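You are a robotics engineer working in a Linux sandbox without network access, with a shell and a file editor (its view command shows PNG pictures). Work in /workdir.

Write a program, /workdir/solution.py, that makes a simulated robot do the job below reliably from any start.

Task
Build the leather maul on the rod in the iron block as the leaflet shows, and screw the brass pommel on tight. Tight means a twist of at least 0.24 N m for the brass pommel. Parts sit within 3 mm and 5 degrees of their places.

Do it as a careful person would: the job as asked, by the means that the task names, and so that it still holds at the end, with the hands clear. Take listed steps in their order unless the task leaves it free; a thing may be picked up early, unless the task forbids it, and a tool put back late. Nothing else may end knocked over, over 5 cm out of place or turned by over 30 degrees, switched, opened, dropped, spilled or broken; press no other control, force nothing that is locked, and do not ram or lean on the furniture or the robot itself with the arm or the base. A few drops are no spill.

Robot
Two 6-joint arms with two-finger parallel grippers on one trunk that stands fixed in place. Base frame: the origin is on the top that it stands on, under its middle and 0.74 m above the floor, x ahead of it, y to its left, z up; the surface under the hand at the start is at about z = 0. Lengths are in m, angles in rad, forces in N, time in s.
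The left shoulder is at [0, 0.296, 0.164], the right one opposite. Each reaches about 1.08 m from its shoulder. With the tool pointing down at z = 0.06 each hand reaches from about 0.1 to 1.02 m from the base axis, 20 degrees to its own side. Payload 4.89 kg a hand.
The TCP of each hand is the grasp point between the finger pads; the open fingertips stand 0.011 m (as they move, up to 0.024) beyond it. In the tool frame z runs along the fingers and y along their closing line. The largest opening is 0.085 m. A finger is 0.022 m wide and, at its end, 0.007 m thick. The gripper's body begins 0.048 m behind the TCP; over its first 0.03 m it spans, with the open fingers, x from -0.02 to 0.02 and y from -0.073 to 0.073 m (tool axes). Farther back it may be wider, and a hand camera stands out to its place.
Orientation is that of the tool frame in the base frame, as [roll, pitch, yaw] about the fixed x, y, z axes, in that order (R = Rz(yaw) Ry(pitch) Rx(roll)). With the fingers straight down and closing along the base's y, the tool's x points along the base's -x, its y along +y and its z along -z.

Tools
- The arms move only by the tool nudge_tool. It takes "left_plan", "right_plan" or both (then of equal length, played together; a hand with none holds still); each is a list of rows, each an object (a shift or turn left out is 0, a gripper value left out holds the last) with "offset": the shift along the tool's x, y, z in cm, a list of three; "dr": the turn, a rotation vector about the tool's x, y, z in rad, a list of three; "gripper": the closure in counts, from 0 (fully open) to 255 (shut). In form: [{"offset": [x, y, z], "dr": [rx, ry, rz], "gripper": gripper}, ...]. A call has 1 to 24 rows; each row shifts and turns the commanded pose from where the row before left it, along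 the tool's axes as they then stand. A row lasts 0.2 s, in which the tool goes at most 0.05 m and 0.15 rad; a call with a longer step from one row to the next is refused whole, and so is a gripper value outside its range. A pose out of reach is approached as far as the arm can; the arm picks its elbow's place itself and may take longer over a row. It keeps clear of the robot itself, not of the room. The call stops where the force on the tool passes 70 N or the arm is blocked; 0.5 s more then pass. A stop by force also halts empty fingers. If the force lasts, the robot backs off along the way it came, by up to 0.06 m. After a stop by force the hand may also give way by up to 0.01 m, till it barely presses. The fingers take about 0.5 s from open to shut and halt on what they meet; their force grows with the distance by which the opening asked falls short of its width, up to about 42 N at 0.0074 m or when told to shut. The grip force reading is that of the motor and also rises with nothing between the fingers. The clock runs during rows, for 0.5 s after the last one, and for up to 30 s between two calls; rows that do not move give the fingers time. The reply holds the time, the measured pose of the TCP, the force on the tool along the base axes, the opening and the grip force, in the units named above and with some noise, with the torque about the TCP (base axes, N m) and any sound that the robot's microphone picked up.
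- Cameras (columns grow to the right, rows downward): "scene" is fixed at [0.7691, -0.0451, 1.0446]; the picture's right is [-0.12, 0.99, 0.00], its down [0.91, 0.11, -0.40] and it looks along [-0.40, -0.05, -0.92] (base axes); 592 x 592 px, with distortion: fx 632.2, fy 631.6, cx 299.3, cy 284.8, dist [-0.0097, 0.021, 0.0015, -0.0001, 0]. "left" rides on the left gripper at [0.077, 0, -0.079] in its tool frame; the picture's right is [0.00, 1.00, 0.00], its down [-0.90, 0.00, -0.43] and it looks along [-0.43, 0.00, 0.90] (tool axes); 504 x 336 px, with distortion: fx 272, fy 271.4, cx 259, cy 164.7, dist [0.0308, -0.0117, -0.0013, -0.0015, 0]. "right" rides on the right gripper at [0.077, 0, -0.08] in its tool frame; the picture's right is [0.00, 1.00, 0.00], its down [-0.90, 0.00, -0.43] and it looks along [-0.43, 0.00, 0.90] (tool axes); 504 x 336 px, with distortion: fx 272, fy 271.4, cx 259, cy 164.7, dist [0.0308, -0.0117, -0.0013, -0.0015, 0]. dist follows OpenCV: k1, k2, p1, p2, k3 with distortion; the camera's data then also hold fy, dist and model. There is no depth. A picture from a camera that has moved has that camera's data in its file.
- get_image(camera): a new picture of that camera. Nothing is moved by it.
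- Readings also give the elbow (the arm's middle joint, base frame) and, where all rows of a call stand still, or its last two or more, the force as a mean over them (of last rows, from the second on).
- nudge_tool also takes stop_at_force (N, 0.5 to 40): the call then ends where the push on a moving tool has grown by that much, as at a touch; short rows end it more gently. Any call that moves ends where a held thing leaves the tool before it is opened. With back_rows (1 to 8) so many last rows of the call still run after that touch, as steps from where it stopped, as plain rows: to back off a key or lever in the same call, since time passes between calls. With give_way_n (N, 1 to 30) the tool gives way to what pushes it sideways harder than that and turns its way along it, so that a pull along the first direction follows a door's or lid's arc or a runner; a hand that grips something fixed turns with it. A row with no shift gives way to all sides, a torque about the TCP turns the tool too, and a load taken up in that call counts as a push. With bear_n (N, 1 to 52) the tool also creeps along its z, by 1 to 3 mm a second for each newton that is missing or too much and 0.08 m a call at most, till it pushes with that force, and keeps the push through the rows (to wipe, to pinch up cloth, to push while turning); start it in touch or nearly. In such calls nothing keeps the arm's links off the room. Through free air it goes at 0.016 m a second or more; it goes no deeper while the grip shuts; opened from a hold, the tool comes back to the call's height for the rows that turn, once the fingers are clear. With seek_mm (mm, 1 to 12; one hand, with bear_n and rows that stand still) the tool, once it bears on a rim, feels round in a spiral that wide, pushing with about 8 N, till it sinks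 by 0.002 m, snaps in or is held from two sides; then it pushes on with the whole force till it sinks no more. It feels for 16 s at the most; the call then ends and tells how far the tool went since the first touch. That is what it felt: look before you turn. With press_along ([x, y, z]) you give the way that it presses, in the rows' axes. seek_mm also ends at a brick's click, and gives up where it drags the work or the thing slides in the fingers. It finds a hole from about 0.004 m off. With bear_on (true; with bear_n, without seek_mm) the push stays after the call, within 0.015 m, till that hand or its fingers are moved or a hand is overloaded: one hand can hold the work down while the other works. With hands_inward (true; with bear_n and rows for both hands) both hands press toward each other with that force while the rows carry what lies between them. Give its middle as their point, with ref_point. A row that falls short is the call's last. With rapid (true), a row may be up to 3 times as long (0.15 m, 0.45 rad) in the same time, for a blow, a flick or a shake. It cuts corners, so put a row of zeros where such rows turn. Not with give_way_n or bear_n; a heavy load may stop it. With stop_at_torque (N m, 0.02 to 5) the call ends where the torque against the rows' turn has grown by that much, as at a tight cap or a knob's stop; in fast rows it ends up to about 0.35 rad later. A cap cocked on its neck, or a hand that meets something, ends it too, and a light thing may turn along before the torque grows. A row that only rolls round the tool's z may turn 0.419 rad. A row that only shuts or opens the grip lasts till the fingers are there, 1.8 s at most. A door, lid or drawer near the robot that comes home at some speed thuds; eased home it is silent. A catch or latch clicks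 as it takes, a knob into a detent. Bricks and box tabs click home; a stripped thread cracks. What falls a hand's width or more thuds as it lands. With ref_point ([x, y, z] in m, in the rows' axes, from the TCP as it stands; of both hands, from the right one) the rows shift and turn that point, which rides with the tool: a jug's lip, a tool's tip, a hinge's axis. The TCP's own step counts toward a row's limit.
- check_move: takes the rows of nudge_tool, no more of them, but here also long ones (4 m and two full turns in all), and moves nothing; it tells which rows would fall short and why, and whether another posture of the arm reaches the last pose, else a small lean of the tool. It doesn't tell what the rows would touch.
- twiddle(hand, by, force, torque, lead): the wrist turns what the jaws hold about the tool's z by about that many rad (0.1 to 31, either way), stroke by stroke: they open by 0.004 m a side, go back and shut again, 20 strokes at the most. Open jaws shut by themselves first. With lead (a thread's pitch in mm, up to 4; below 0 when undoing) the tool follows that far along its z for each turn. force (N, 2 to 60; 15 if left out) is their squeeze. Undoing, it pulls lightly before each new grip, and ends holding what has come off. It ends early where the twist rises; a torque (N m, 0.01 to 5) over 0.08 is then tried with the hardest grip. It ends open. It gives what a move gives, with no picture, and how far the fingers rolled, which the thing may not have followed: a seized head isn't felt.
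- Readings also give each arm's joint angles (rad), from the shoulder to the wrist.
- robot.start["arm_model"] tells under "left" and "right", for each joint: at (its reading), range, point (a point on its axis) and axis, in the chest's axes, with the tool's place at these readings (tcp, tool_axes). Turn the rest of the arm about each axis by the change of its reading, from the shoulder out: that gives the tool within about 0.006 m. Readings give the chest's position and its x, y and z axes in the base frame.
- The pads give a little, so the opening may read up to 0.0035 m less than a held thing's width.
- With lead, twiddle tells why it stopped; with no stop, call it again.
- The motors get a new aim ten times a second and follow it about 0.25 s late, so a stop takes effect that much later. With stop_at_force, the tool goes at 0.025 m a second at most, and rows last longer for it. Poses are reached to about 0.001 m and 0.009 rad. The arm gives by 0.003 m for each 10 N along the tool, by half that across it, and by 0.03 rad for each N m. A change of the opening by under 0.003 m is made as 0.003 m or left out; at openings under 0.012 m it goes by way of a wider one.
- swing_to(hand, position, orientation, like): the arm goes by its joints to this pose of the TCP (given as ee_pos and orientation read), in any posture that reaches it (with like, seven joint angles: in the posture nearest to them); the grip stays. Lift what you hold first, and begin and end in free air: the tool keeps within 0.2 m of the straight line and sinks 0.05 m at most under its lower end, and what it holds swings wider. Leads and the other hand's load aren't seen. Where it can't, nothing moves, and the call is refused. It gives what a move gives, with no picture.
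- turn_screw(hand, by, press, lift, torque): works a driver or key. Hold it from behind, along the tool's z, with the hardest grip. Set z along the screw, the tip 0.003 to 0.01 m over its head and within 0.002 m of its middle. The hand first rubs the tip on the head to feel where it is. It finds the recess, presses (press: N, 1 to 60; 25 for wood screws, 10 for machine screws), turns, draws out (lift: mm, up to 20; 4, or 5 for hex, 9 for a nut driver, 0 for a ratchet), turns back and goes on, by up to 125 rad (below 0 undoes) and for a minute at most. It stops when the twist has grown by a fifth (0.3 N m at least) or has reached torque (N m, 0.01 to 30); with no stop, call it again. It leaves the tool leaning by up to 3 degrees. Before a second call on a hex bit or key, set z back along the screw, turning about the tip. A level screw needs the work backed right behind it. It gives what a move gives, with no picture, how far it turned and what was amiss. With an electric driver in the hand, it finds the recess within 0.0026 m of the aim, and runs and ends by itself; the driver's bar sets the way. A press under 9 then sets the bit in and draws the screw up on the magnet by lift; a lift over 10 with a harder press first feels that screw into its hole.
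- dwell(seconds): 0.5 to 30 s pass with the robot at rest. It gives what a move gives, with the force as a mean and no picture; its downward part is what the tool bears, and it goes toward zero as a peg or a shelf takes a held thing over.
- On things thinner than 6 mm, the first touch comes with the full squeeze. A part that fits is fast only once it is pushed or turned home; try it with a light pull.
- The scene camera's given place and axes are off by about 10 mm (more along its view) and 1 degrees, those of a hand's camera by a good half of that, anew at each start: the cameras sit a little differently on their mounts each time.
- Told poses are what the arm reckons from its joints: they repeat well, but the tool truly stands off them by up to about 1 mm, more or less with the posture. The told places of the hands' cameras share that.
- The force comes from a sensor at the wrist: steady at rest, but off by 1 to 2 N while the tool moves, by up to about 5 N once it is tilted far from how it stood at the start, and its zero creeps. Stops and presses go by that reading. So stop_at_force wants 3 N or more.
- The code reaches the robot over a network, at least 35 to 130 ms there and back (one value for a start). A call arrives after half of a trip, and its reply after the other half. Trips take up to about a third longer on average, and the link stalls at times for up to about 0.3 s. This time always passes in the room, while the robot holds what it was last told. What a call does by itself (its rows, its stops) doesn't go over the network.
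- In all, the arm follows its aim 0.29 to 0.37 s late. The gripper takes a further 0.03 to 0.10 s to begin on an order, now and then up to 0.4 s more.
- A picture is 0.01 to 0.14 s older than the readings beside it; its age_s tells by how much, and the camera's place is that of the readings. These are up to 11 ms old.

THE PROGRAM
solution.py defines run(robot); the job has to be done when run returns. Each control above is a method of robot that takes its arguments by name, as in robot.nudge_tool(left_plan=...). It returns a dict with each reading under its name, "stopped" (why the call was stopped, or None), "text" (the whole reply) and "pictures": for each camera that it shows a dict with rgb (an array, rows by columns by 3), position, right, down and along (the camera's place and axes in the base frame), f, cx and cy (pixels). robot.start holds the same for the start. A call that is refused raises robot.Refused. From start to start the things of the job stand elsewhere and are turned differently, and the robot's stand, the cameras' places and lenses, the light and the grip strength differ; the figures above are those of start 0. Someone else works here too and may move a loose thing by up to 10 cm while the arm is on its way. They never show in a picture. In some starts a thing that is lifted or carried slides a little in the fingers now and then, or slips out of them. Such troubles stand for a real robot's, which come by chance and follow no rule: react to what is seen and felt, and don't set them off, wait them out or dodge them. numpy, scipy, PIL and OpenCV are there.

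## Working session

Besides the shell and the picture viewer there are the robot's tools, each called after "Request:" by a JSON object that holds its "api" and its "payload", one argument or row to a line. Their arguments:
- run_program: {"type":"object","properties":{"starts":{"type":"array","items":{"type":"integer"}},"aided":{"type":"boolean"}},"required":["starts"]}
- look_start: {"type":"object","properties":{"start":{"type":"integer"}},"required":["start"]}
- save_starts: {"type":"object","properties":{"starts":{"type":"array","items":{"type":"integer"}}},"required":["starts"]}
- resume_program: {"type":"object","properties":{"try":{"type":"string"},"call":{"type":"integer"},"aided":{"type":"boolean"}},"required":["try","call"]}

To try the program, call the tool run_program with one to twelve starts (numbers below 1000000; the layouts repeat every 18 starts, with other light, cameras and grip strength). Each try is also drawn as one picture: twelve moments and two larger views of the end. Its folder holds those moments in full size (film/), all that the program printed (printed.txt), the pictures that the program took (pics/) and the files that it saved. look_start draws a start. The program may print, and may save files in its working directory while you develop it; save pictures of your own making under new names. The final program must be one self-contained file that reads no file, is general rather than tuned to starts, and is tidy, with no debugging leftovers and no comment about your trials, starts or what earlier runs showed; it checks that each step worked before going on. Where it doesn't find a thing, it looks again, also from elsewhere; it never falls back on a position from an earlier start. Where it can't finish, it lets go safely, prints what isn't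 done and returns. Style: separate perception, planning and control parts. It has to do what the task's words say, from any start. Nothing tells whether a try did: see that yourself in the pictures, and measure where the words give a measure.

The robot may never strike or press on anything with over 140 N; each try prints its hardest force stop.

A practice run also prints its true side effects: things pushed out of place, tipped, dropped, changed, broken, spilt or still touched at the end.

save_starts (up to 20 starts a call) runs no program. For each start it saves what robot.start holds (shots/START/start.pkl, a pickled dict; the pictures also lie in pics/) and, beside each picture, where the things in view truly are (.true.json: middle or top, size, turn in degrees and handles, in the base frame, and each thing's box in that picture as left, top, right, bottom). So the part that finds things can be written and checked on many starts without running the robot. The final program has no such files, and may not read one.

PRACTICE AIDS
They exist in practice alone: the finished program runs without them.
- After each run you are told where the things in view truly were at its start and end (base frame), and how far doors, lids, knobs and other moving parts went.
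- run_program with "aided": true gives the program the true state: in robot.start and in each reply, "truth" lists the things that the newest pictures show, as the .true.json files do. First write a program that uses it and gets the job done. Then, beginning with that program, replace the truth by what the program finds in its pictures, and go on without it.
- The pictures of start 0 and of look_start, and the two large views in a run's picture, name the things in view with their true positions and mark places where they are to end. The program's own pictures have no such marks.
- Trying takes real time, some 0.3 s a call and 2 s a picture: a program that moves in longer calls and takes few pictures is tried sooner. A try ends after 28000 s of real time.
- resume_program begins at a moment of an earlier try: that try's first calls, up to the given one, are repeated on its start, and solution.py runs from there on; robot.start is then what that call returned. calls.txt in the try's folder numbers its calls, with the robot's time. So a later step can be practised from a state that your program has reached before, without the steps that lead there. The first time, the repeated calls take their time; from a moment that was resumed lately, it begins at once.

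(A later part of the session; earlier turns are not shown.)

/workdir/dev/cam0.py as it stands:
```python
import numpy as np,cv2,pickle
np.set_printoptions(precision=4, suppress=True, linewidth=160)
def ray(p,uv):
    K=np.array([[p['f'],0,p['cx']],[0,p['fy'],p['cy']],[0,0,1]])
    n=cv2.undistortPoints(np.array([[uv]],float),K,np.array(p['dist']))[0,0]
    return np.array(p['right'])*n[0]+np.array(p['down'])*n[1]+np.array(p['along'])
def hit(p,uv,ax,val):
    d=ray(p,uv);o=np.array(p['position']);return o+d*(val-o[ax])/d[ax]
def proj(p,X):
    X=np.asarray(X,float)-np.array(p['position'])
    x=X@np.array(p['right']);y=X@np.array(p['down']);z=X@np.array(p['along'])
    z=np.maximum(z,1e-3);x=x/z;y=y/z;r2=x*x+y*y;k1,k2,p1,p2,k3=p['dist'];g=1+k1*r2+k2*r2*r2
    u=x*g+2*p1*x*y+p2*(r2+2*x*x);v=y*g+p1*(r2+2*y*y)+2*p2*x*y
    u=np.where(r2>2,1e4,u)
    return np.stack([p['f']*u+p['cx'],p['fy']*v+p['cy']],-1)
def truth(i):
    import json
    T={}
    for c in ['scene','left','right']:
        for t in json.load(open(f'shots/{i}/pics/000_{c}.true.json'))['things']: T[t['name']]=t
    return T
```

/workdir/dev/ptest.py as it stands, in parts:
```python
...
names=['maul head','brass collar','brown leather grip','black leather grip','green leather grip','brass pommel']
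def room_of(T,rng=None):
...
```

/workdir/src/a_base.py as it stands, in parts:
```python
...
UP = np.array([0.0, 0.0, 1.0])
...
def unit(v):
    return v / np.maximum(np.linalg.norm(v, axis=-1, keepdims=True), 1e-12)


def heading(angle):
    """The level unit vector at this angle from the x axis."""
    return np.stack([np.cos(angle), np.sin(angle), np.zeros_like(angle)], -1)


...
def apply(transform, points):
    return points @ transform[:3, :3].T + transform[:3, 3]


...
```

View /workdir/tmp/a.png

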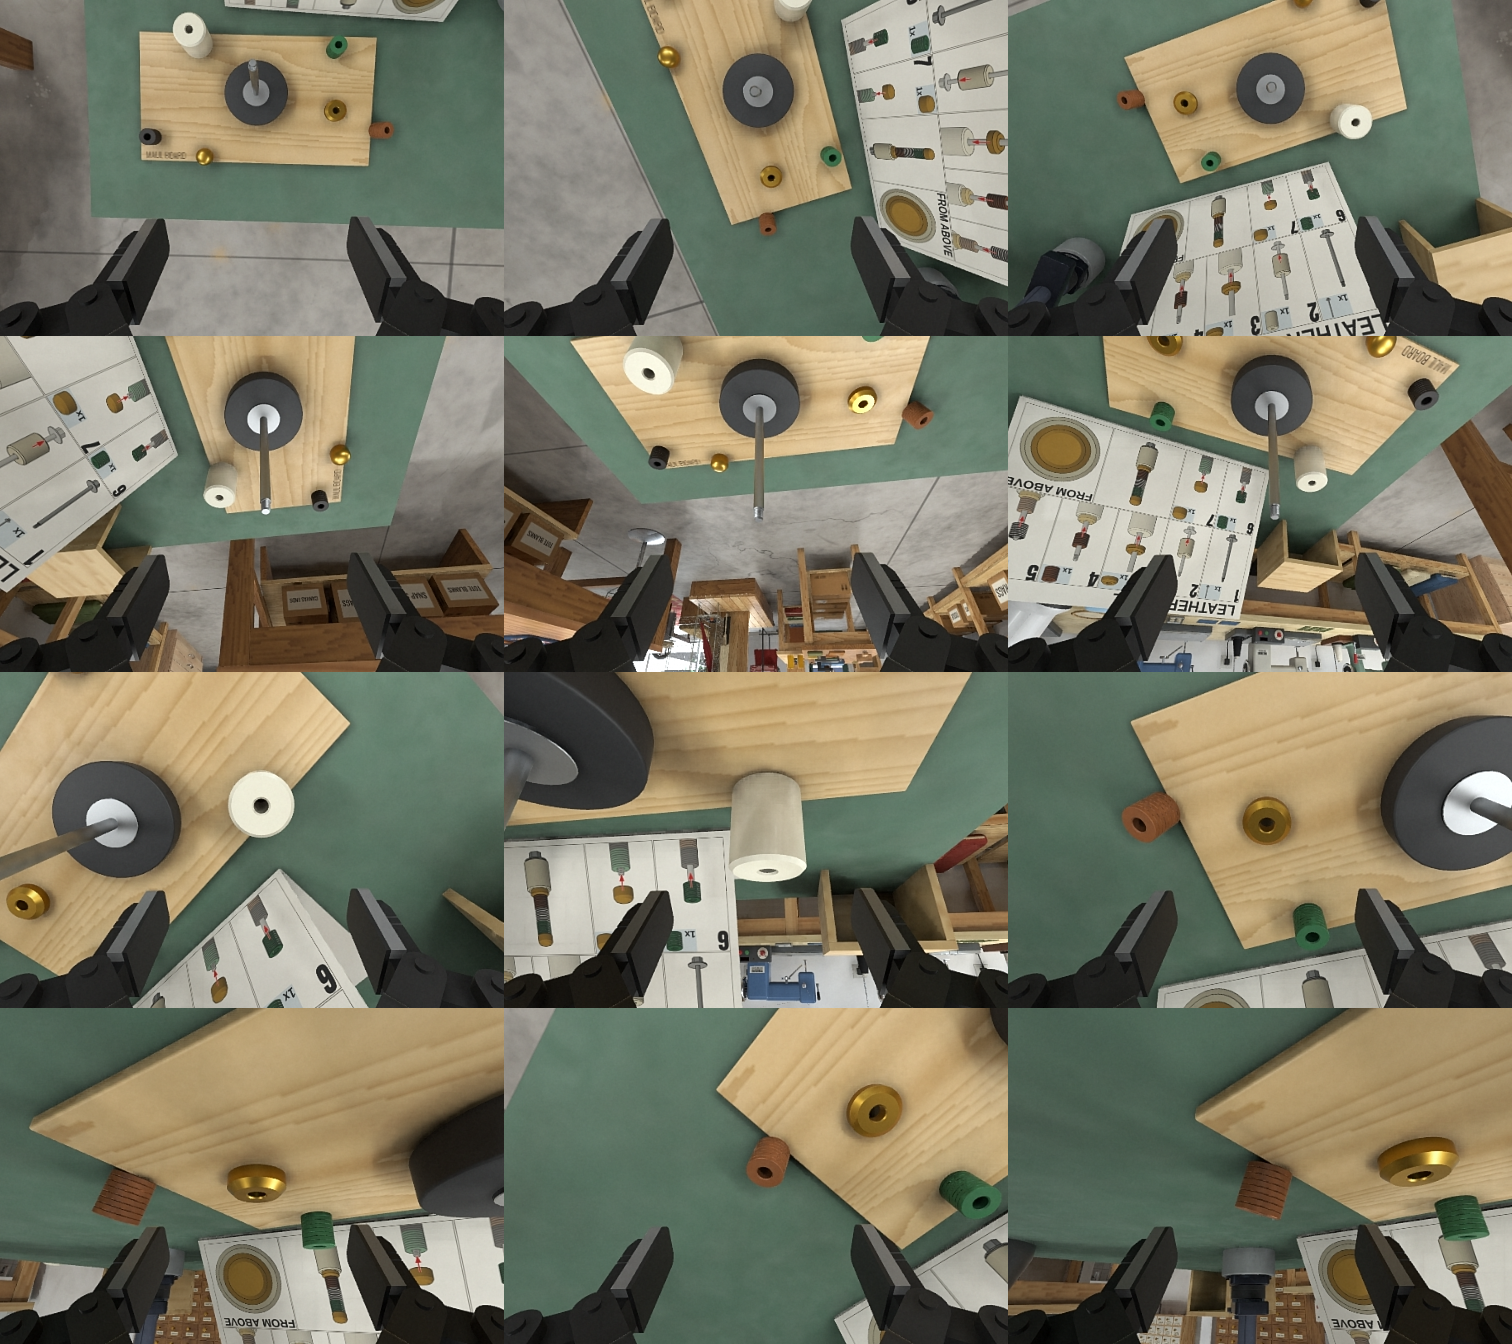

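Request:
{"api": "run_program", "payload": {
  "starts": [2,3,4,5,7,9,10,11,12,14,16,17],
  "aided": true
}}

```text
start 2: the program ran to its end; ended at 89 s after 60 calls; force stops 0; side effects: none; picture: runs/009_start2/film.png
truly, at the start (base frame, m): maul head middle [0.53, -0.437, 0.027], turned -46.0 degrees; brass collar middle [0.339, 0.016, 0.007], turned 147.0 degrees; brown leather grip middle [0.405, -0.046, 0.025], turned -41.0 degrees; black leather grip middle [0.689, -0.191, 0.025], turned -45.0 degrees; green leather grip middle [0.602, -0.049, 0.015], turned -38.0 degrees; brass pommel middle [0.719, -0.279, 0.022], turned -95.0 degrees; maul leaflet middle [0.268, -0.323, 0.133], turned 138.0 degrees; maul rod middle [0.512, -0.186, 0.125], turned 137.0 degrees; iron block middle [0.512, -0.186, 0.023], turned 137.0 degrees; maul board middle [0.519, -0.178, 0.005], turned 137.0 degrees
truly, at the end (base frame, m): maul head middle [0.53, -0.437, 0.027], turned -46.0 degrees; brass collar middle [0.339, 0.016, 0.007], turned 147.0 degrees; brown leather grip middle [0.405, -0.046, 0.025], turned -41.0 degrees; black leather grip middle [0.689, -0.191, 0.025], turned -45.0 degrees; green leather grip middle [0.602, -0.049, 0.015], turned -38.0 degrees; brass pommel middle [0.719, -0.279, 0.022], turned -95.0 degrees; maul rod middle [0.512, -0.186, 0.125], turned 137.0 degrees; iron block middle [0.512, -0.186, 0.023], turned 137.0 degrees; maul board middle [0.519, -0.178, 0.005], turned 137.0 degrees; maul leaflet middle [0.268, -0.323, 0.133], turned 138.0 degrees
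None

start 3: the program ran to its end; ended at 88 s after 58 calls; force stops 0; side effects: none; picture: runs/009_start3/film.png
truly, at the start (base frame, m): maul head middle [0.506, -0.375, 0.044], turned -29.0 degrees; brass collar middle [0.396, -0.081, 0.016], turned -24.0 degrees; brown leather grip middle [0.356, -0.017, 0.025], turned -48.0 degrees; black leather grip middle [0.673, -0.218, 0.025], turned -100.0 degrees; green leather grip middle [0.463, 0.009, 0.025], turned -65.0 degrees; brass pommel middle [0.584, -0.218, 0.022], turned 92.0 degrees; maul leaflet middle [0.226, -0.284, 0.133], turned 128.0 degrees; maul rod middle [0.474, -0.179, 0.125], turned 128.0 degrees; iron block middle [0.474, -0.179, 0.023], turned 128.0 degrees; maul board middle [0.482, -0.173, 0.005], turned 128.0 degrees
truly, at the end (base frame, m): maul head middle [0.506, -0.375, 0.044], turned -29.0 degrees; brass collar middle [0.396, -0.081, 0.016], turned -24.0 degrees; brown leather grip middle [0.356, -0.017, 0.025], turned -48.0 degrees; black leather grip middle [0.673, -0.218, 0.025], turned -100.0 degrees; green leather grip middle [0.493, -0.069, 0.025], turned -60.0 degrees; brass pommel middle [0.584, -0.218, 0.022], turned 92.0 degrees; maul rod middle [0.474, -0.179, 0.125], turned 128.0 degrees; iron block middle [0.474, -0.179, 0.023], turned 128.0 degrees; maul board middle [0.482, -0.173, 0.005], turned 128.0 degrees; maul leaflet middle [0.226, -0.284, 0.133], turned 128.0 degrees
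None

start 4: the program ran to its end; ended at 91 s after 60 calls; force stops 0; side effects: none; picture: runs/009_start4/film.png
truly, at the start (base frame, m): maul head middle [0.596, -0.363, 0.044], turned -163.0 degrees; brass collar middle [0.376, -0.021, 0.016], turned 7.0 degrees; brown leather grip middle [0.29, -0.038, 0.015], turned 41.0 degrees; black leather grip middle [0.754, -0.306, 0.015], turned 35.0 degrees; green leather grip middle [0.622, -0.165, 0.025], turned 51.0 degrees; brass pommel middle [0.721, -0.373, 0.013], turned -120.0 degrees; maul leaflet middle [0.191, -0.267, 0.133], turned 125.0 degrees; maul rod middle [0.488, -0.203, 0.125], turned 136.0 degrees
truly, at the end (base frame, m): maul head middle [0.596, -0.363, 0.044], turned -163.0 degrees; brass collar middle [0.376, -0.021, 0.016], turned 7.0 degrees; brown leather grip middle [0.29, -0.038, 0.015], turned 41.0 degrees; black leather grip middle [0.754, -0.306, 0.015], turned 35.0 degrees; green leather grip middle [0.622, -0.165, 0.025], turned 51.0 degrees; brass pommel middle [0.721, -0.373, 0.013], turned -120.0 degrees; maul rod middle [0.488, -0.203, 0.125], turned 136.0 degrees; iron block middle [0.488, -0.203, 0.023], turned 136.0 degrees; maul board middle [0.495, -0.195, 0.005], turned 136.0 degrees
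None

start 5: the program ran to its end; ended at 84 s after 60 calls; force stops 0; side effects: none; picture: runs/009_start5/film.png
truly, at the start (base frame, m): maul head middle [0.531, -0.367, 0.044], turned -159.0 degrees; brass collar middle [0.365, 0.002, 0.014], turned -61.0 degrees; brown leather grip middle [0.277, -0.043, 0.016], turned -154.0 degrees; black leather grip middle [0.742, -0.36, 0.016], turned 28.0 degrees; green leather grip middle [0.589, -0.154, 0.025], turned 15.0 degrees; brass pommel middle [0.667, -0.172, 0.017], turned -58.0 degrees; maul leaflet middle [0.214, -0.262, 0.133], turned 135.0 degrees; maul rod middle [0.489, -0.21, 0.125], turned 136.0 degrees; iron block middle [0.489, -0.21, 0.023], turned 136.0 degrees; maul board middle [0.496, -0.203, 0.005], turned 136.0 degrees
truly, at the end (base frame, m): maul head middle [0.531, -0.367, 0.044], turned -159.0 degrees; brass collar middle [0.365, 0.002, 0.014], turned -61.0 degrees; brown leather grip middle [0.277, -0.043, 0.016], turned -154.0 degrees; black leather grip middle [0.742, -0.36, 0.016], turned 28.0 degrees; green leather grip middle [0.589, -0.154, 0.025], turned 15.0 degrees; brass pommel middle [0.667, -0.172, 0.017], turned -58.0 degrees; maul rod middle [0.489, -0.21, 0.125], turned 136.0 degrees; maul board middle [0.496, -0.203, 0.005], turned 136.0 degrees; iron block middle [0.489, -0.21, 0.023], turned 136.0 degrees
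None

start 7: the program ran to its end; ended at 85 s after 58 calls; force stops 0; side effects: none; picture: runs/009_start7/film.png
truly, at the start (base frame, m): maul head middle [0.478, -0.324, 0.044], turned -68.0 degrees; brass collar middle [0.361, 0.015, 0.016], turned -119.0 degrees; brown leather grip middle [0.281, -0.022, 0.025], turned 107.0 degrees; black leather grip middle [0.579, -0.144, 0.025], turned 105.0 degrees; green leather grip middle [0.422, 0.098, 0.015], turned -45.0 degrees; brass pommel middle [0.63, -0.174, 0.018], turned -153.0 degrees; maul rod middle [0.406, -0.137, 0.125], turned 131.0 degrees; iron block middle [0.406, -0.137, 0.023], turned 131.0 degrees; maul board middle [0.414, -0.131, 0.005], turned 131.0 degrees; maul leaflet middle [0.155, -0.248, 0.133], turned 128.0 degrees
truly, at the end (base frame, m): maul head middle [0.478, -0.324, 0.044], turned -68.0 degrees; brass collar middle [0.361, 0.015, 0.016], turned -119.0 degrees; brown leather grip middle [0.281, -0.022, 0.025], turned 107.0 degrees; black leather grip middle [0.579, -0.144, 0.025], turned 105.0 degrees; green leather grip middle [0.422, 0.098, 0.015], turned -45.0 degrees; brass pommel middle [0.63, -0.174, 0.018], turned -153.0 degrees; maul rod middle [0.406, -0.137, 0.125], turned 131.0 degrees; maul board middle [0.414, -0.131, 0.005], turned 131.0 degrees; iron block middle [0.406, -0.137, 0.023], turned 131.0 degrees
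None

start 9: the program ran to its end; ended at 90 s after 59 calls; force stops 0; side effects: none; picture: runs/009_start9/film.png
truly, at the start (base frame, m): maul head middle [0.53, -0.397, 0.04], turned 167.0 degrees; brass collar middle [0.422, -0.016, 0.016], turned -97.0 degrees; brown leather grip middle [0.312, 0.009, 0.016], turned 102.0 degrees; black leather grip middle [0.824, -0.243, 0.016], turned 119.0 degrees; green leather grip middle [0.456, -0.286, 0.025], turned 93.0 degrees; brass pommel middle [0.708, -0.258, 0.022], turned -97.0 degrees; maul rod middle [0.496, -0.171, 0.125], turned 134.0 degrees; maul leaflet middle [0.247, -0.284, 0.133], turned 126.0 degrees; iron block middle [0.496, -0.171, 0.023], turned 134.0 degrees; maul board middle [0.504, -0.164, 0.005], turned 134.0 degrees
truly, at the end (base frame, m): maul head middle [0.53, -0.397, 0.04], turned 167.0 degrees; brass collar middle [0.422, -0.016, 0.016], turned -97.0 degrees; brown leather grip middle [0.312, 0.009, 0.016], turned 102.0 degrees; black leather grip middle [0.824, -0.243, 0.016], turned 119.0 degrees; green leather grip middle [0.456, -0.286, 0.025], turned 93.0 degrees; brass pommel middle [0.708, -0.258, 0.022], turned -97.0 degrees; maul rod middle [0.496, -0.171, 0.125], turned 134.0 degrees; iron block middle [0.496, -0.171, 0.023], turned 134.0 degrees; maul board middle [0.504, -0.164, 0.005], turned 134.0 degrees; maul leaflet middle [0.247, -0.284, 0.133], turned 126.0 degrees
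None

start 10: the program ran to its end; ended at 91 s after 60 calls; force stops 0; side effects: none; picture: runs/009_start10/film.png
truly, at the start (base frame, m): maul head middle [0.482, -0.296, 0.044], turned -111.0 degrees; brass collar middle [0.358, 0.011, 0.016], turned -94.0 degrees; brown leather grip middle [0.267, 0.096, 0.016], turned 61.0 degrees; black leather grip middle [0.631, -0.128, 0.016], turned -26.0 degrees; green leather grip middle [0.279, -0.129, 0.025], turned 62.0 degrees; brass pommel middle [0.625, -0.235, 0.022], turned 159.0 degrees; maul leaflet middle [0.186, -0.265, 0.133], turned 125.0 degrees; maul rod middle [0.411, -0.137, 0.125], turned 131.0 degrees; iron block middle [0.411, -0.137, 0.023], turned 131.0 degrees; maul board middle [0.418, -0.131, 0.005], turned 131.0 degrees
truly, at the end (base frame, m): maul head middle [0.482, -0.296, 0.044], turned -111.0 degrees; brass collar middle [0.358, 0.011, 0.016], turned -94.0 degrees; brown leather grip middle [0.267, 0.096, 0.016], turned 61.0 degrees; black leather grip middle [0.631, -0.128, 0.016], turned -26.0 degrees; green leather grip middle [0.279, -0.129, 0.025], turned 62.0 degrees; brass pommel middle [0.625, -0.235, 0.022], turned 159.0 degrees; maul rod middle [0.411, -0.137, 0.125], turned 131.0 degrees; iron block middle [0.411, -0.137, 0.023], turned 131.0 degrees; maul board middle [0.418, -0.131, 0.005], turned 131.0 degrees; maul leaflet middle [0.186, -0.265, 0.133], turned 125.0 degrees
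None

start 11: the program ran to its end; ended at 97 s after 61 calls; force stops 0; side effects: none; picture: runs/009_start11/film.png
truly, at the start (base frame, m): maul head middle [0.523, -0.355, 0.044], turned -168.0 degrees; brass collar middle [0.327, -0.056, 0.016], turned -154.0 degrees; brown leather grip middle [0.292, 0.013, 0.02], turned 73.0 degrees; black leather grip middle [0.675, -0.238, 0.025], turned -6.0 degrees; green leather grip middle [0.541, 0.007, 0.015], turned -37.0 degrees; brass pommel middle [0.65, -0.121, 0.017], turned 102.0 degrees; maul rod middle [0.473, -0.159, 0.125], turned 135.0 degrees; maul leaflet middle [0.185, -0.266, 0.133], turned 130.0 degrees; iron block middle [0.473, -0.159, 0.023], turned 135.0 degrees; maul board middle [0.48, -0.151, 0.005], turned 135.0 degrees
truly, at the end (base frame, m): maul head middle [0.523, -0.355, 0.044], turned -168.0 degrees; brass collar middle [0.327, -0.056, 0.016], turned -154.0 degrees; brown leather grip middle [0.292, 0.013, 0.02], turned 73.0 degrees; black leather grip middle [0.628, -0.177, 0.025], turned -15.0 degrees; green leather grip middle [0.541, 0.007, 0.015], turned -37.0 degrees; brass pommel middle [0.65, -0.121, 0.017], turned 102.0 degrees; maul rod middle [0.472, -0.159, 0.125], turned 135.0 degrees; maul board middle [0.48, -0.151, 0.005], turned 135.0 degrees; iron block middle [0.473, -0.159, 0.023], turned 135.0 degrees; maul leaflet middle [0.185, -0.266, 0.133], turned 130.0 degrees
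None

start 12: the program ran to its end; ended at 94 s after 60 calls; force stops 0; side effects: none; picture: runs/009_start12/film.png
truly, at the start (base frame, m): maul head middle [0.541, -0.31, 0.044], turned 22.0 degrees; brass collar middle [0.342, -0.038, 0.016], turned -107.0 degrees; brown leather grip middle [0.3, 0.024, 0.025], turned 45.0 degrees; black leather grip middle [0.72, -0.224, 0.016], turned -120.0 degrees; green leather grip middle [0.353, -0.194, 0.025], turned -145.0 degrees; brass pommel middle [0.643, -0.235, 0.022], turned 54.0 degrees; maul rod middle [0.444, -0.126, 0.125], turned 137.0 degrees; iron block middle [0.444, -0.126, 0.023], turned 137.0 degrees; maul board middle [0.451, -0.118, 0.005], turned 137.0 degrees
truly, at the end (base frame, m): maul head middle [0.541, -0.31, 0.044], turned 22.0 degrees; brass collar middle [0.342, -0.038, 0.016], turned -107.0 degrees; brown leather grip middle [0.383, 0.047, 0.025], turned 57.0 degrees; black leather grip middle [0.72, -0.224, 0.016], turned -120.0 degrees; green leather grip middle [0.353, -0.194, 0.025], turned -145.0 degrees; brass pommel middle [0.643, -0.235, 0.022], turned 54.0 degrees; maul rod middle [0.444, -0.126, 0.125], turned 137.0 degrees; iron block middle [0.444, -0.126, 0.023], turned 137.0 degrees; maul board middle [0.451, -0.118, 0.005], turned 137.0 degrees; maul leaflet middle [0.199, -0.267, 0.133], turned 133.0 degrees

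start 14: the program ran to its end; ended at 91 s after 59 calls; force stops 0; side effects: none; picture: runs/009_start14/film.png
truly, at the start (base frame, m): maul head middle [0.524, -0.325, 0.044], turned 52.0 degrees; brass collar middle [0.424, -0.043, 0.016], turned 134.0 degrees; brown leather grip middle [0.335, -0.07, 0.025], turned -104.0 degrees; black leather grip middle [0.576, -0.244, 0.025], turned 54.0 degrees; green leather grip middle [0.471, -0.001, 0.025], turned 2.0 degrees; brass pommel middle [0.696, -0.328, 0.013], turned -14.0 degrees; maul rod middle [0.464, -0.165, 0.125], turned 134.0 degrees
truly, at the end (base frame, m): maul head middle [0.524, -0.325, 0.044], turned 52.0 degrees; brown leather grip middle [0.335, -0.07, 0.025], turned -104.0 degrees; brass pommel middle [0.696, -0.328, 0.013], turned -14.0 degrees; maul rod middle [0.464, -0.165, 0.125], turned 134.0 degrees; iron block middle [0.464, -0.165, 0.023], turned 134.0 degrees; maul board middle [0.471, -0.158, 0.005], turned 134.0 degrees

start 16: the program ran to its end; ended at 89 s after 59 calls; force stops 0; side effects: none; picture: runs/009_start16/film.png
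truly, at the start (base frame, m): maul head middle [0.451, -0.302, 0.044], turned 109.0 degrees; brass collar middle [0.354, 0.074, 0.016], turned 117.0 degrees; brown leather grip middle [0.414, -0.001, 0.025], turned -113.0 degrees; black leather grip middle [0.615, -0.149, 0.025], turned -11.0 degrees; green leather grip middle [0.573, -0.097, 0.025], turned 80.0 degrees; brass pommel middle [0.625, -0.238, 0.022], turned 56.0 degrees; maul rod middle [0.448, -0.122, 0.125], turned 130.0 degrees; iron block middle [0.448, -0.122, 0.023], turned 130.0 degrees; maul leaflet middle [0.168, -0.268, 0.133], turned 127.0 degrees; maul board middle [0.456, -0.116, 0.005], turned 130.0 degrees
truly, at the end (base frame, m): maul head middle [0.451, -0.302, 0.044], turned 109.0 degrees; brass collar middle [0.354, 0.074, 0.016], turned 117.0 degrees; brown leather grip middle [0.414, -0.001, 0.025], turned -113.0 degrees; black leather grip middle [0.615, -0.149, 0.025], turned -11.0 degrees; green leather grip middle [0.573, -0.097, 0.025], turned 80.0 degrees; brass pommel middle [0.625, -0.238, 0.022], turned 56.0 degrees; maul rod middle [0.448, -0.122, 0.125], turned 130.0 degrees; iron block middle [0.448, -0.122, 0.023], turned 130.0 degrees; maul board middle [0.456, -0.116, 0.005], turned 130.0 degrees; maul leaflet middle [0.168, -0.268, 0.133], turned 127.0 degrees
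None

start 17: the program ran to its end; ended at 92 s after 60 calls; force stops 0; side effects: none; picture: runs/009_start17/film.png
truly, at the start (base frame, m): maul head middle [0.475, -0.337, 0.044], turned 70.0 degrees; brass collar middle [0.439, -0.056, 0.016], turned 54.0 degrees; brown leather grip middle [0.284, -0.005, 0.02], turned 21.0 degrees; black leather grip middle [0.672, -0.34, 0.016], turned -56.0 degrees; green leather grip middle [0.428, 0.033, 0.025], turned -119.0 degrees; brass pommel middle [0.687, -0.218, 0.022], turned 149.0 degrees; maul leaflet middle [0.169, -0.246, 0.133], turned 134.0 degrees; maul rod middle [0.466, -0.173, 0.125], turned 133.0 degrees; iron block middle [0.466, -0.173, 0.023], turned 133.0 degrees; maul board middle [0.473, -0.167, 0.005], turned 133.0 degrees
truly, at the end (base frame, m): maul head middle [0.475, -0.337, 0.044], turned 70.0 degrees; brass collar middle [0.439, -0.056, 0.016], turned 54.0 degrees; brown leather grip middle [0.299, 0.043, 0.016], turned 14.0 degrees; black leather grip middle [0.672, -0.34, 0.016], turned -56.0 degrees; green leather grip middle [0.428, 0.033, 0.025], turned -119.0 degrees; brass pommel middle [0.687, -0.218, 0.022], turned 149.0 degrees; maul rod middle [0.466, -0.173, 0.125], turned 133.0 degrees; iron block middle [0.466, -0.173, 0.023], turned 133.0 degrees; maul board middle [0.473, -0.167, 0.005], turned 133.0 degrees
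None
```

```bash
cd /workdir && cat > dev/data.py <<'E'
import pickle,glob,cv2,numpy as np
def logs():
    out={}
    for f in sorted(glob.glob('runs/00[89]_start*/log.pkl'),key=lambda f:int(f.split('start')[1].split('/')[0])):
        out[int(f.split('start')[1].split('/')[0])]=pickle.load(open(f,'rb'))
    return out
def sheet(ims,cols,name='tmp/a.png'):
    h=max(i.shape[0] for i in ims);w=max(i.shape[1] for i in ims);rows=-(-len(ims)//cols)
    M=np.zeros((rows*h,cols*w,3),np.uint8)
    for k,i in enumerate(ims): M[k//cols*h:k//cols*h+i.shape[0],k%cols*w:k%cols*w+i.shape[1]]=i
    cv2.imwrite(name,M[...,::-1])
E
python - <<'E'
import sys;sys.path.insert(0,'dev')
from data import *
from cam0 import proj
D=logs();names=['maul head','brass collar','brown leather grip','black leather grip','green leather grip','brass pommel']
ims=[]
for k in (0,1):
 for n in names:
  for i,(log,T) in D.items():
    l=[l for l in log if l['tag']==f'{n}{k}']
    if not l or n not in l[0]['truth']: ims.append(np.zeros((110,110,3),np.uint8));continue
    l=l[0];uv=proj(l['pic'],l['truth'][n]['centre']);s=140 if n==names[0] else 90
    ims.append(cv2.resize(cv2.getRectSubPix(l['pic']['rgb'],(s,s),tuple(map(float,uv))),(110,110)))
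sheet(ims,14)
E
```

```text
(no output)
```

View /workdir/tmp/a.png

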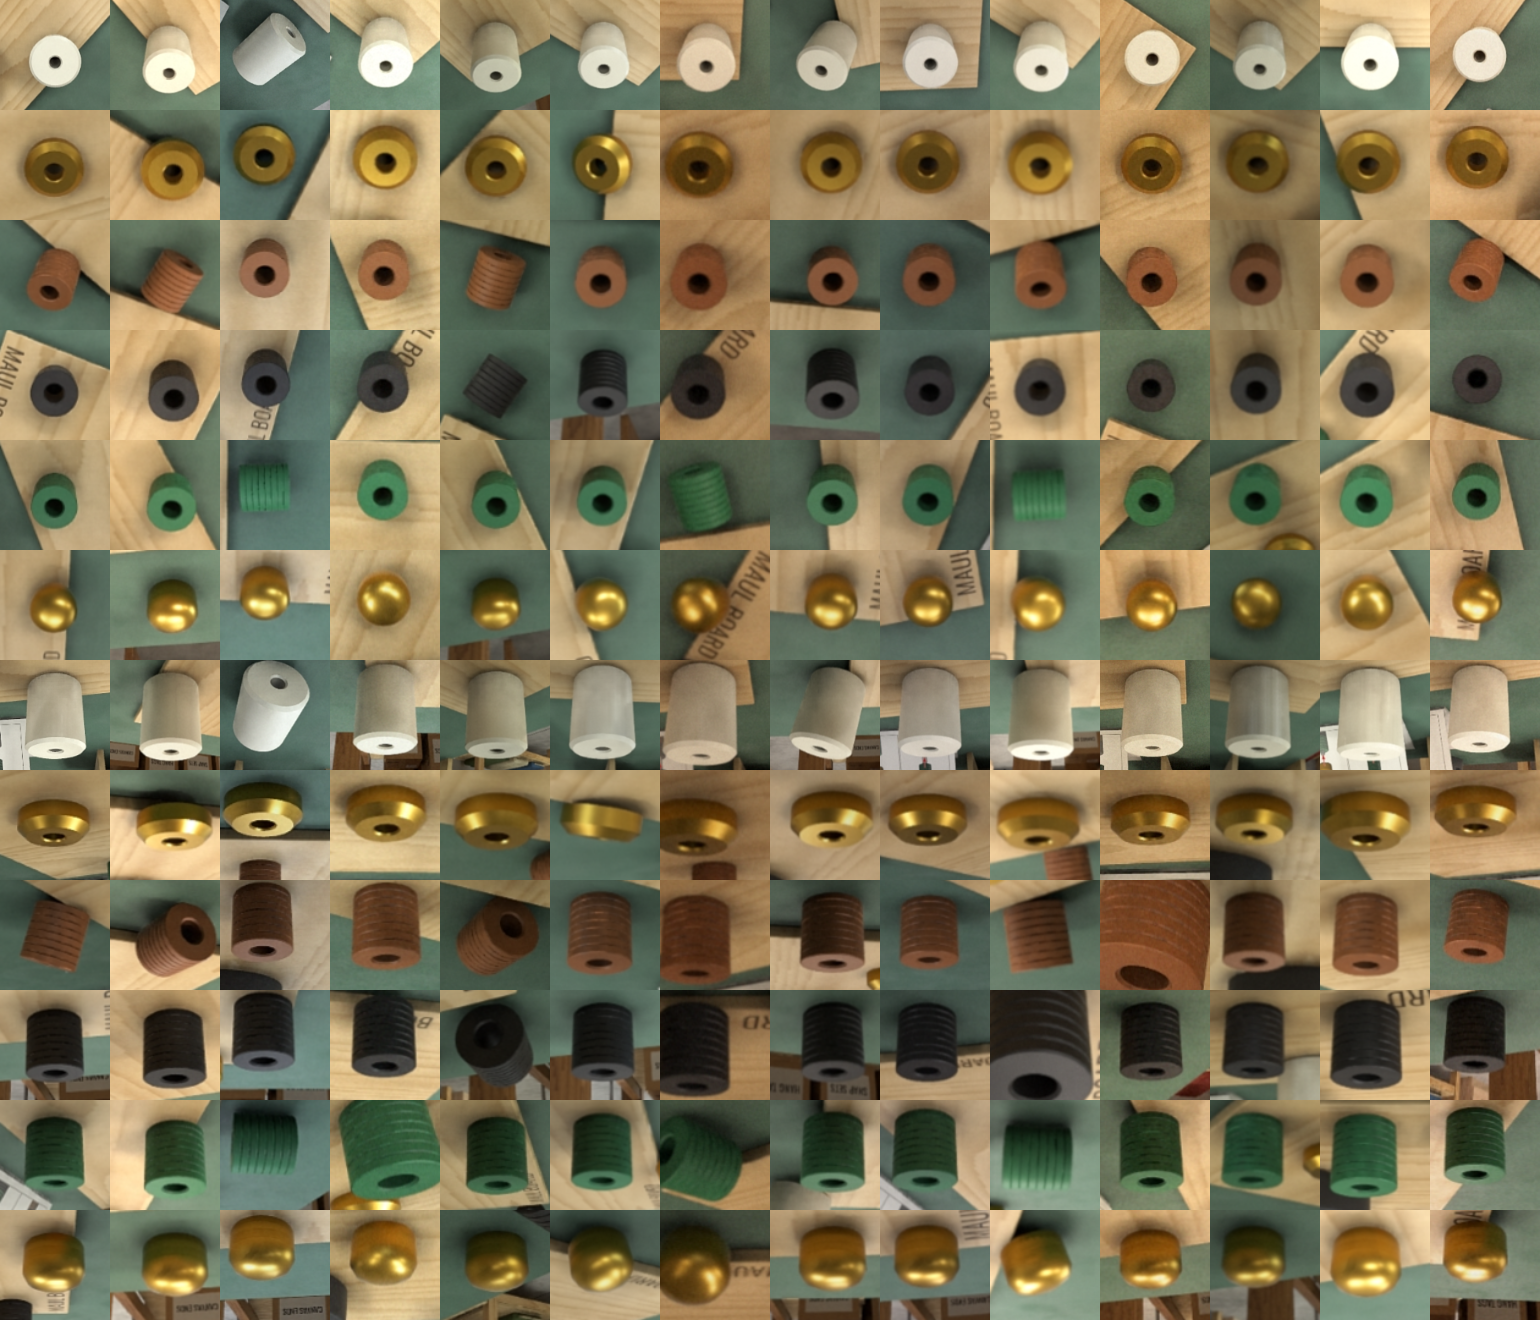

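```bash
cd /workdir && cat > tmp/col.py <<'E'
import sys;sys.path.insert(0,'dev')
from data import *
from cam0 import proj
exec(open('dev/ptest.py').read().split("if __name__")[0])
D=logs()
def samp(p,X):
    uv=proj(p,X);h,w=p['rgb'].shape[:2];ok=(uv[:,0]>2)&(uv[:,0]<w-3)&(uv[:,1]>2)&(uv[:,1]<(200 if h<400 else h-3))
    im=cv2.GaussianBlur(p['rgb'].astype(np.float32),(0,0),.8);return im[uv[ok,1].astype(int),uv[ok,0].astype(int)]
rng=np.random.default_rng(0)
feat=lambda c:np.stack([np.log((c[...,0]+4)/(c[...,1]+4)),np.log((c[...,2]+4)/(c[...,1]+4)),np.log(c[...,1]+4)],-1)
S={n:[] for n in names+['board','mat','block']}
for i,(log,T) in D.items():
    room=room_of(T);row=[]
    B=apply(room.board,np.c_[rng.uniform(-.22,.22,2000),rng.uniform(-.115,.115,2000),np.full(2000,.009)])
    M=apply(room.board,np.c_[rng.uniform(-.3,.4,2000),rng.uniform(-.2,-.14,2000),np.zeros(2000)])
    ref=np.median([np.median(feat(samp(l['pic'],B)),0) for l in log[1:4]],0)
    for l in log:
        b=samp(l['pic'],B);m=samp(l['pic'],M)
        if l['cam']=='left':
            S['board']+=list(feat(b)[:60]-ref);S['mat']+=list(feat(m)[:60]-ref)
            if 'survey' in l['tag']:S['block']+=list(feat(samp(l['pic'],room.rod+.037*UP+.042*heading(rng.uniform(0,7,20))))-ref)
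        if len(b)>200 and len(row)<5: row.append(np.round(np.median(feat(b),0),2).tolist())
        for n in names:
            if l['tag'][:-1]==n and n in l['truth']:
                t=l['truth'][n];S[n]+=list(feat(samp(l['pic'],np.array(t['centre'])+unit(rng.normal(size=(80,3)))*t['size'][1]*.27))-ref)
    print(i,row)
A=np.full((750,1500,3),255,np.uint8)
cols=dict(zip(S,[(150,150,150),(255,200,0),(150,60,20),(0,0,0),(0,200,0),(255,0,255),(255,170,150),(0,180,200),(0,0,255)]))
for n in ['board','mat','block']+names:
    v=np.array(S[n]);print(n,np.percentile(v,[5,50,95],axis=0).T.round(2).tolist())
    for f in v[rng.permutation(len(v))[:2500]]:
        cv2.circle(A,(int(420+f[0]*330),int(200-f[1]*330)),1,cols[n]);cv2.circle(A,(int(1170+f[0]*330),int(120-f[2]*250)),1,cols[n])
cv2.imwrite('tmp/a.png',A[...,::-1])
E
python tmp/col.py
```

```text
0 [[0.20000000298023224, -0.3799999952316284, 4.989999771118164], [0.14000000059604645, -0.30000001192092896, 5.090000152587891], [0.14000000059604645, -0.30000001192092896, 5.079999923706055], [0.14000000059604645, -0.30000001192092896, 5.130000114440918], [0.12999999523162842, -0.25, 5.159999847412109]]
1 [[0.1899999976158142, -0.3499999940395355, 5.130000114440918], [0.18000000715255737, -0.3499999940395355, 5.320000171661377], [0.18000000715255737, -0.3499999940395355, 5.269999980926514], [0.18000000715255737, -0.3400000035762787, 5.28000020980835], [0.1599999964237213, -0.30000001192092896, 5.25]]
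2 [[0.1899999976158142, -0.3100000023841858, 5.199999809265137], [0.10999999940395355, -0.23000000417232513, 5.159999847412109], [0.10999999940395355, -0.23000000417232513, 5.079999923706055], [0.10999999940395355, -0.23000000417232513, 5.139999866485596], [0.09000000357627869, -0.1899999976158142, 5.199999809265137]]
3 [[0.11999999731779099, -0.2800000011920929, 5.269999980926514], [0.12999999523162842, -0.30000001192092896, 5.25], [0.12999999523162842, -0.3100000023841858, 5.130000114440918], [0.11999999731779099, -0.30000001192092896, 5.340000152587891], [0.10999999940395355, -0.25, 5.289999961853027]]
4 [[0.15000000596046448, -0.3499999940395355, 5.059999942779541], [0.12999999523162842, -0.3499999940395355, 5.090000152587891], [0.12999999523162842, -0.3400000035762787, 5.0], [0.12999999523162842, -0.3400000035762787, 5.019999980926514], [0.11999999731779099, -0.3100000023841858, 5.019999980926514]]
5 [[0.14000000059604645, -0.28999999165534973, 5.130000114440918], [0.12999999523162842, -0.30000001192092896, 5.099999904632568], [0.12999999523162842, -0.28999999165534973, 5.159999847412109], [0.12999999523162842, -0.30000001192092896, 5.079999923706055], [0.11999999731779099, -0.25999999046325684, 5.070000171661377]]
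7 [[0.23000000417232513, -0.38999998569488525, 4.989999771118164], [0.23999999463558197, -0.4000000059604645, 4.900000095367432], [0.23999999463558197, -0.38999998569488525, 4.949999809265137], [0.23999999463558197, -0.4000000059604645, 4.860000133514404], [0.2199999988079071, -0.3400000035762787, 4.920000076293945]]
9 [[0.17000000178813934, -0.3199999928474426, 5.190000057220459], [0.17000000178813934, -0.33000001311302185, 5.079999923706055], [0.17000000178813934, -0.3199999928474426, 5.039999961853027], [0.17000000178813934, -0.33000001311302185, 5.070000171661377], [0.15000000596046448, -0.27000001072883606, 5.079999923706055]]
10 [[0.23999999463558197, -0.3199999928474426, 4.940000057220459], [0.1599999964237213, -0.2800000011920929, 5.0], [0.1599999964237213, -0.27000001072883606, 5.050000190734863], [0.1599999964237213, -0.27000001072883606, 4.960000038146973], [0.15000000596046448, -0.2199999988079071, 5.0]]
11 [[0.1899999976158142, -0.3100000023841858, 5.21999979019165], [0.1599999964237213, -0.3100000023841858, 5.190000057220459], [0.1599999964237213, -0.3100000023841858, 5.150000095367432], [0.1599999964237213, -0.3100000023841858, 5.159999847412109], [0.15000000596046448, -0.27000001072883606, 5.130000114440918]]
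12 [[0.23000000417232513, -0.4099999964237213, 5.139999866485596], [0.2199999988079071, -0.4000000059604645, 5.070000171661377], [0.2199999988079071, -0.4000000059604645, 5.110000133514404], [0.2199999988079071, -0.38999998569488525, 5.150000095367432], [0.20000000298023224, -0.3499999940395355, 5.079999923706055]]
14 [[0.23999999463558197, -0.4399999976158142, 4.860000133514404], [0.15000000596046448, -0.36000001430511475, 4.96999979019165], [0.15000000596046448, -0.36000001430511475, 4.889999866485596], [0.15000000596046448, -0.36000001430511475, 4.849999904632568], [0.12999999523162842, -0.3100000023841858, 4.960000038146973]]
16 [[0.14000000059604645, -0.3199999928474426, 5.130000114440918], [0.15000000596046448, -0.30000001192092896, 5.21999979019165], [0.15000000596046448, -0.30000001192092896, 5.190000057220459], [0.15000000596046448, -0.30000001192092896, 5.159999847412109], [0.12999999523162842, -0.25, 5.170000076293945]]
17 [[0.20999999344348907, -0.3499999940395355, 5.179999828338623], [0.20999999344348907, -0.33000001311302185, 5.159999847412109], [0.20999999344348907, -0.33000001311302185, 5.159999847412109], [0.20000000298023224, -0.3199999928474426, 5.179999828338623], [0.18000000715255737, -0.2800000011920929, 5.190000057220459]]
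board [[-0.16, -0.0, 0.05], [-0.08, 0.01, 0.3], [-1.01, -0.02, 0.16]]
mat [[-0.38, -0.35, -0.3], [0.12, 0.16, 0.18], [-0.55, -0.3, -0.15]]
block [[-0.17, -0.16, -0.12], [0.26, 0.3, 0.33], [-1.03, -0.86, -0.66]]
maul head [[-0.16, -0.12, -0.06], [0.08, 0.19, 0.25], [-0.47, 0.09, 0.4]]
brass collar [[-0.03, 0.11, 0.28], [-1.15, -0.66, -0.16], [-1.78, -0.6, 0.14]]
brown leather grip [[0.23, 0.29, 0.43], [-0.34, -0.16, -0.04], [-2.45, -0.97, -0.53]]
black leather grip [[-0.17, -0.11, 0.04], [0.01, 0.24, 0.3], [-2.72, -1.57, -0.78]]
green leather grip [[-0.82, -0.67, -0.5], [-0.29, -0.1, -0.01], [-2.09, -0.75, -0.25]]
brass pommel [[-0.13, 0.09, 0.23], [-1.1, -0.68, -0.08], [-0.98, -0.4, 0.32]]
```

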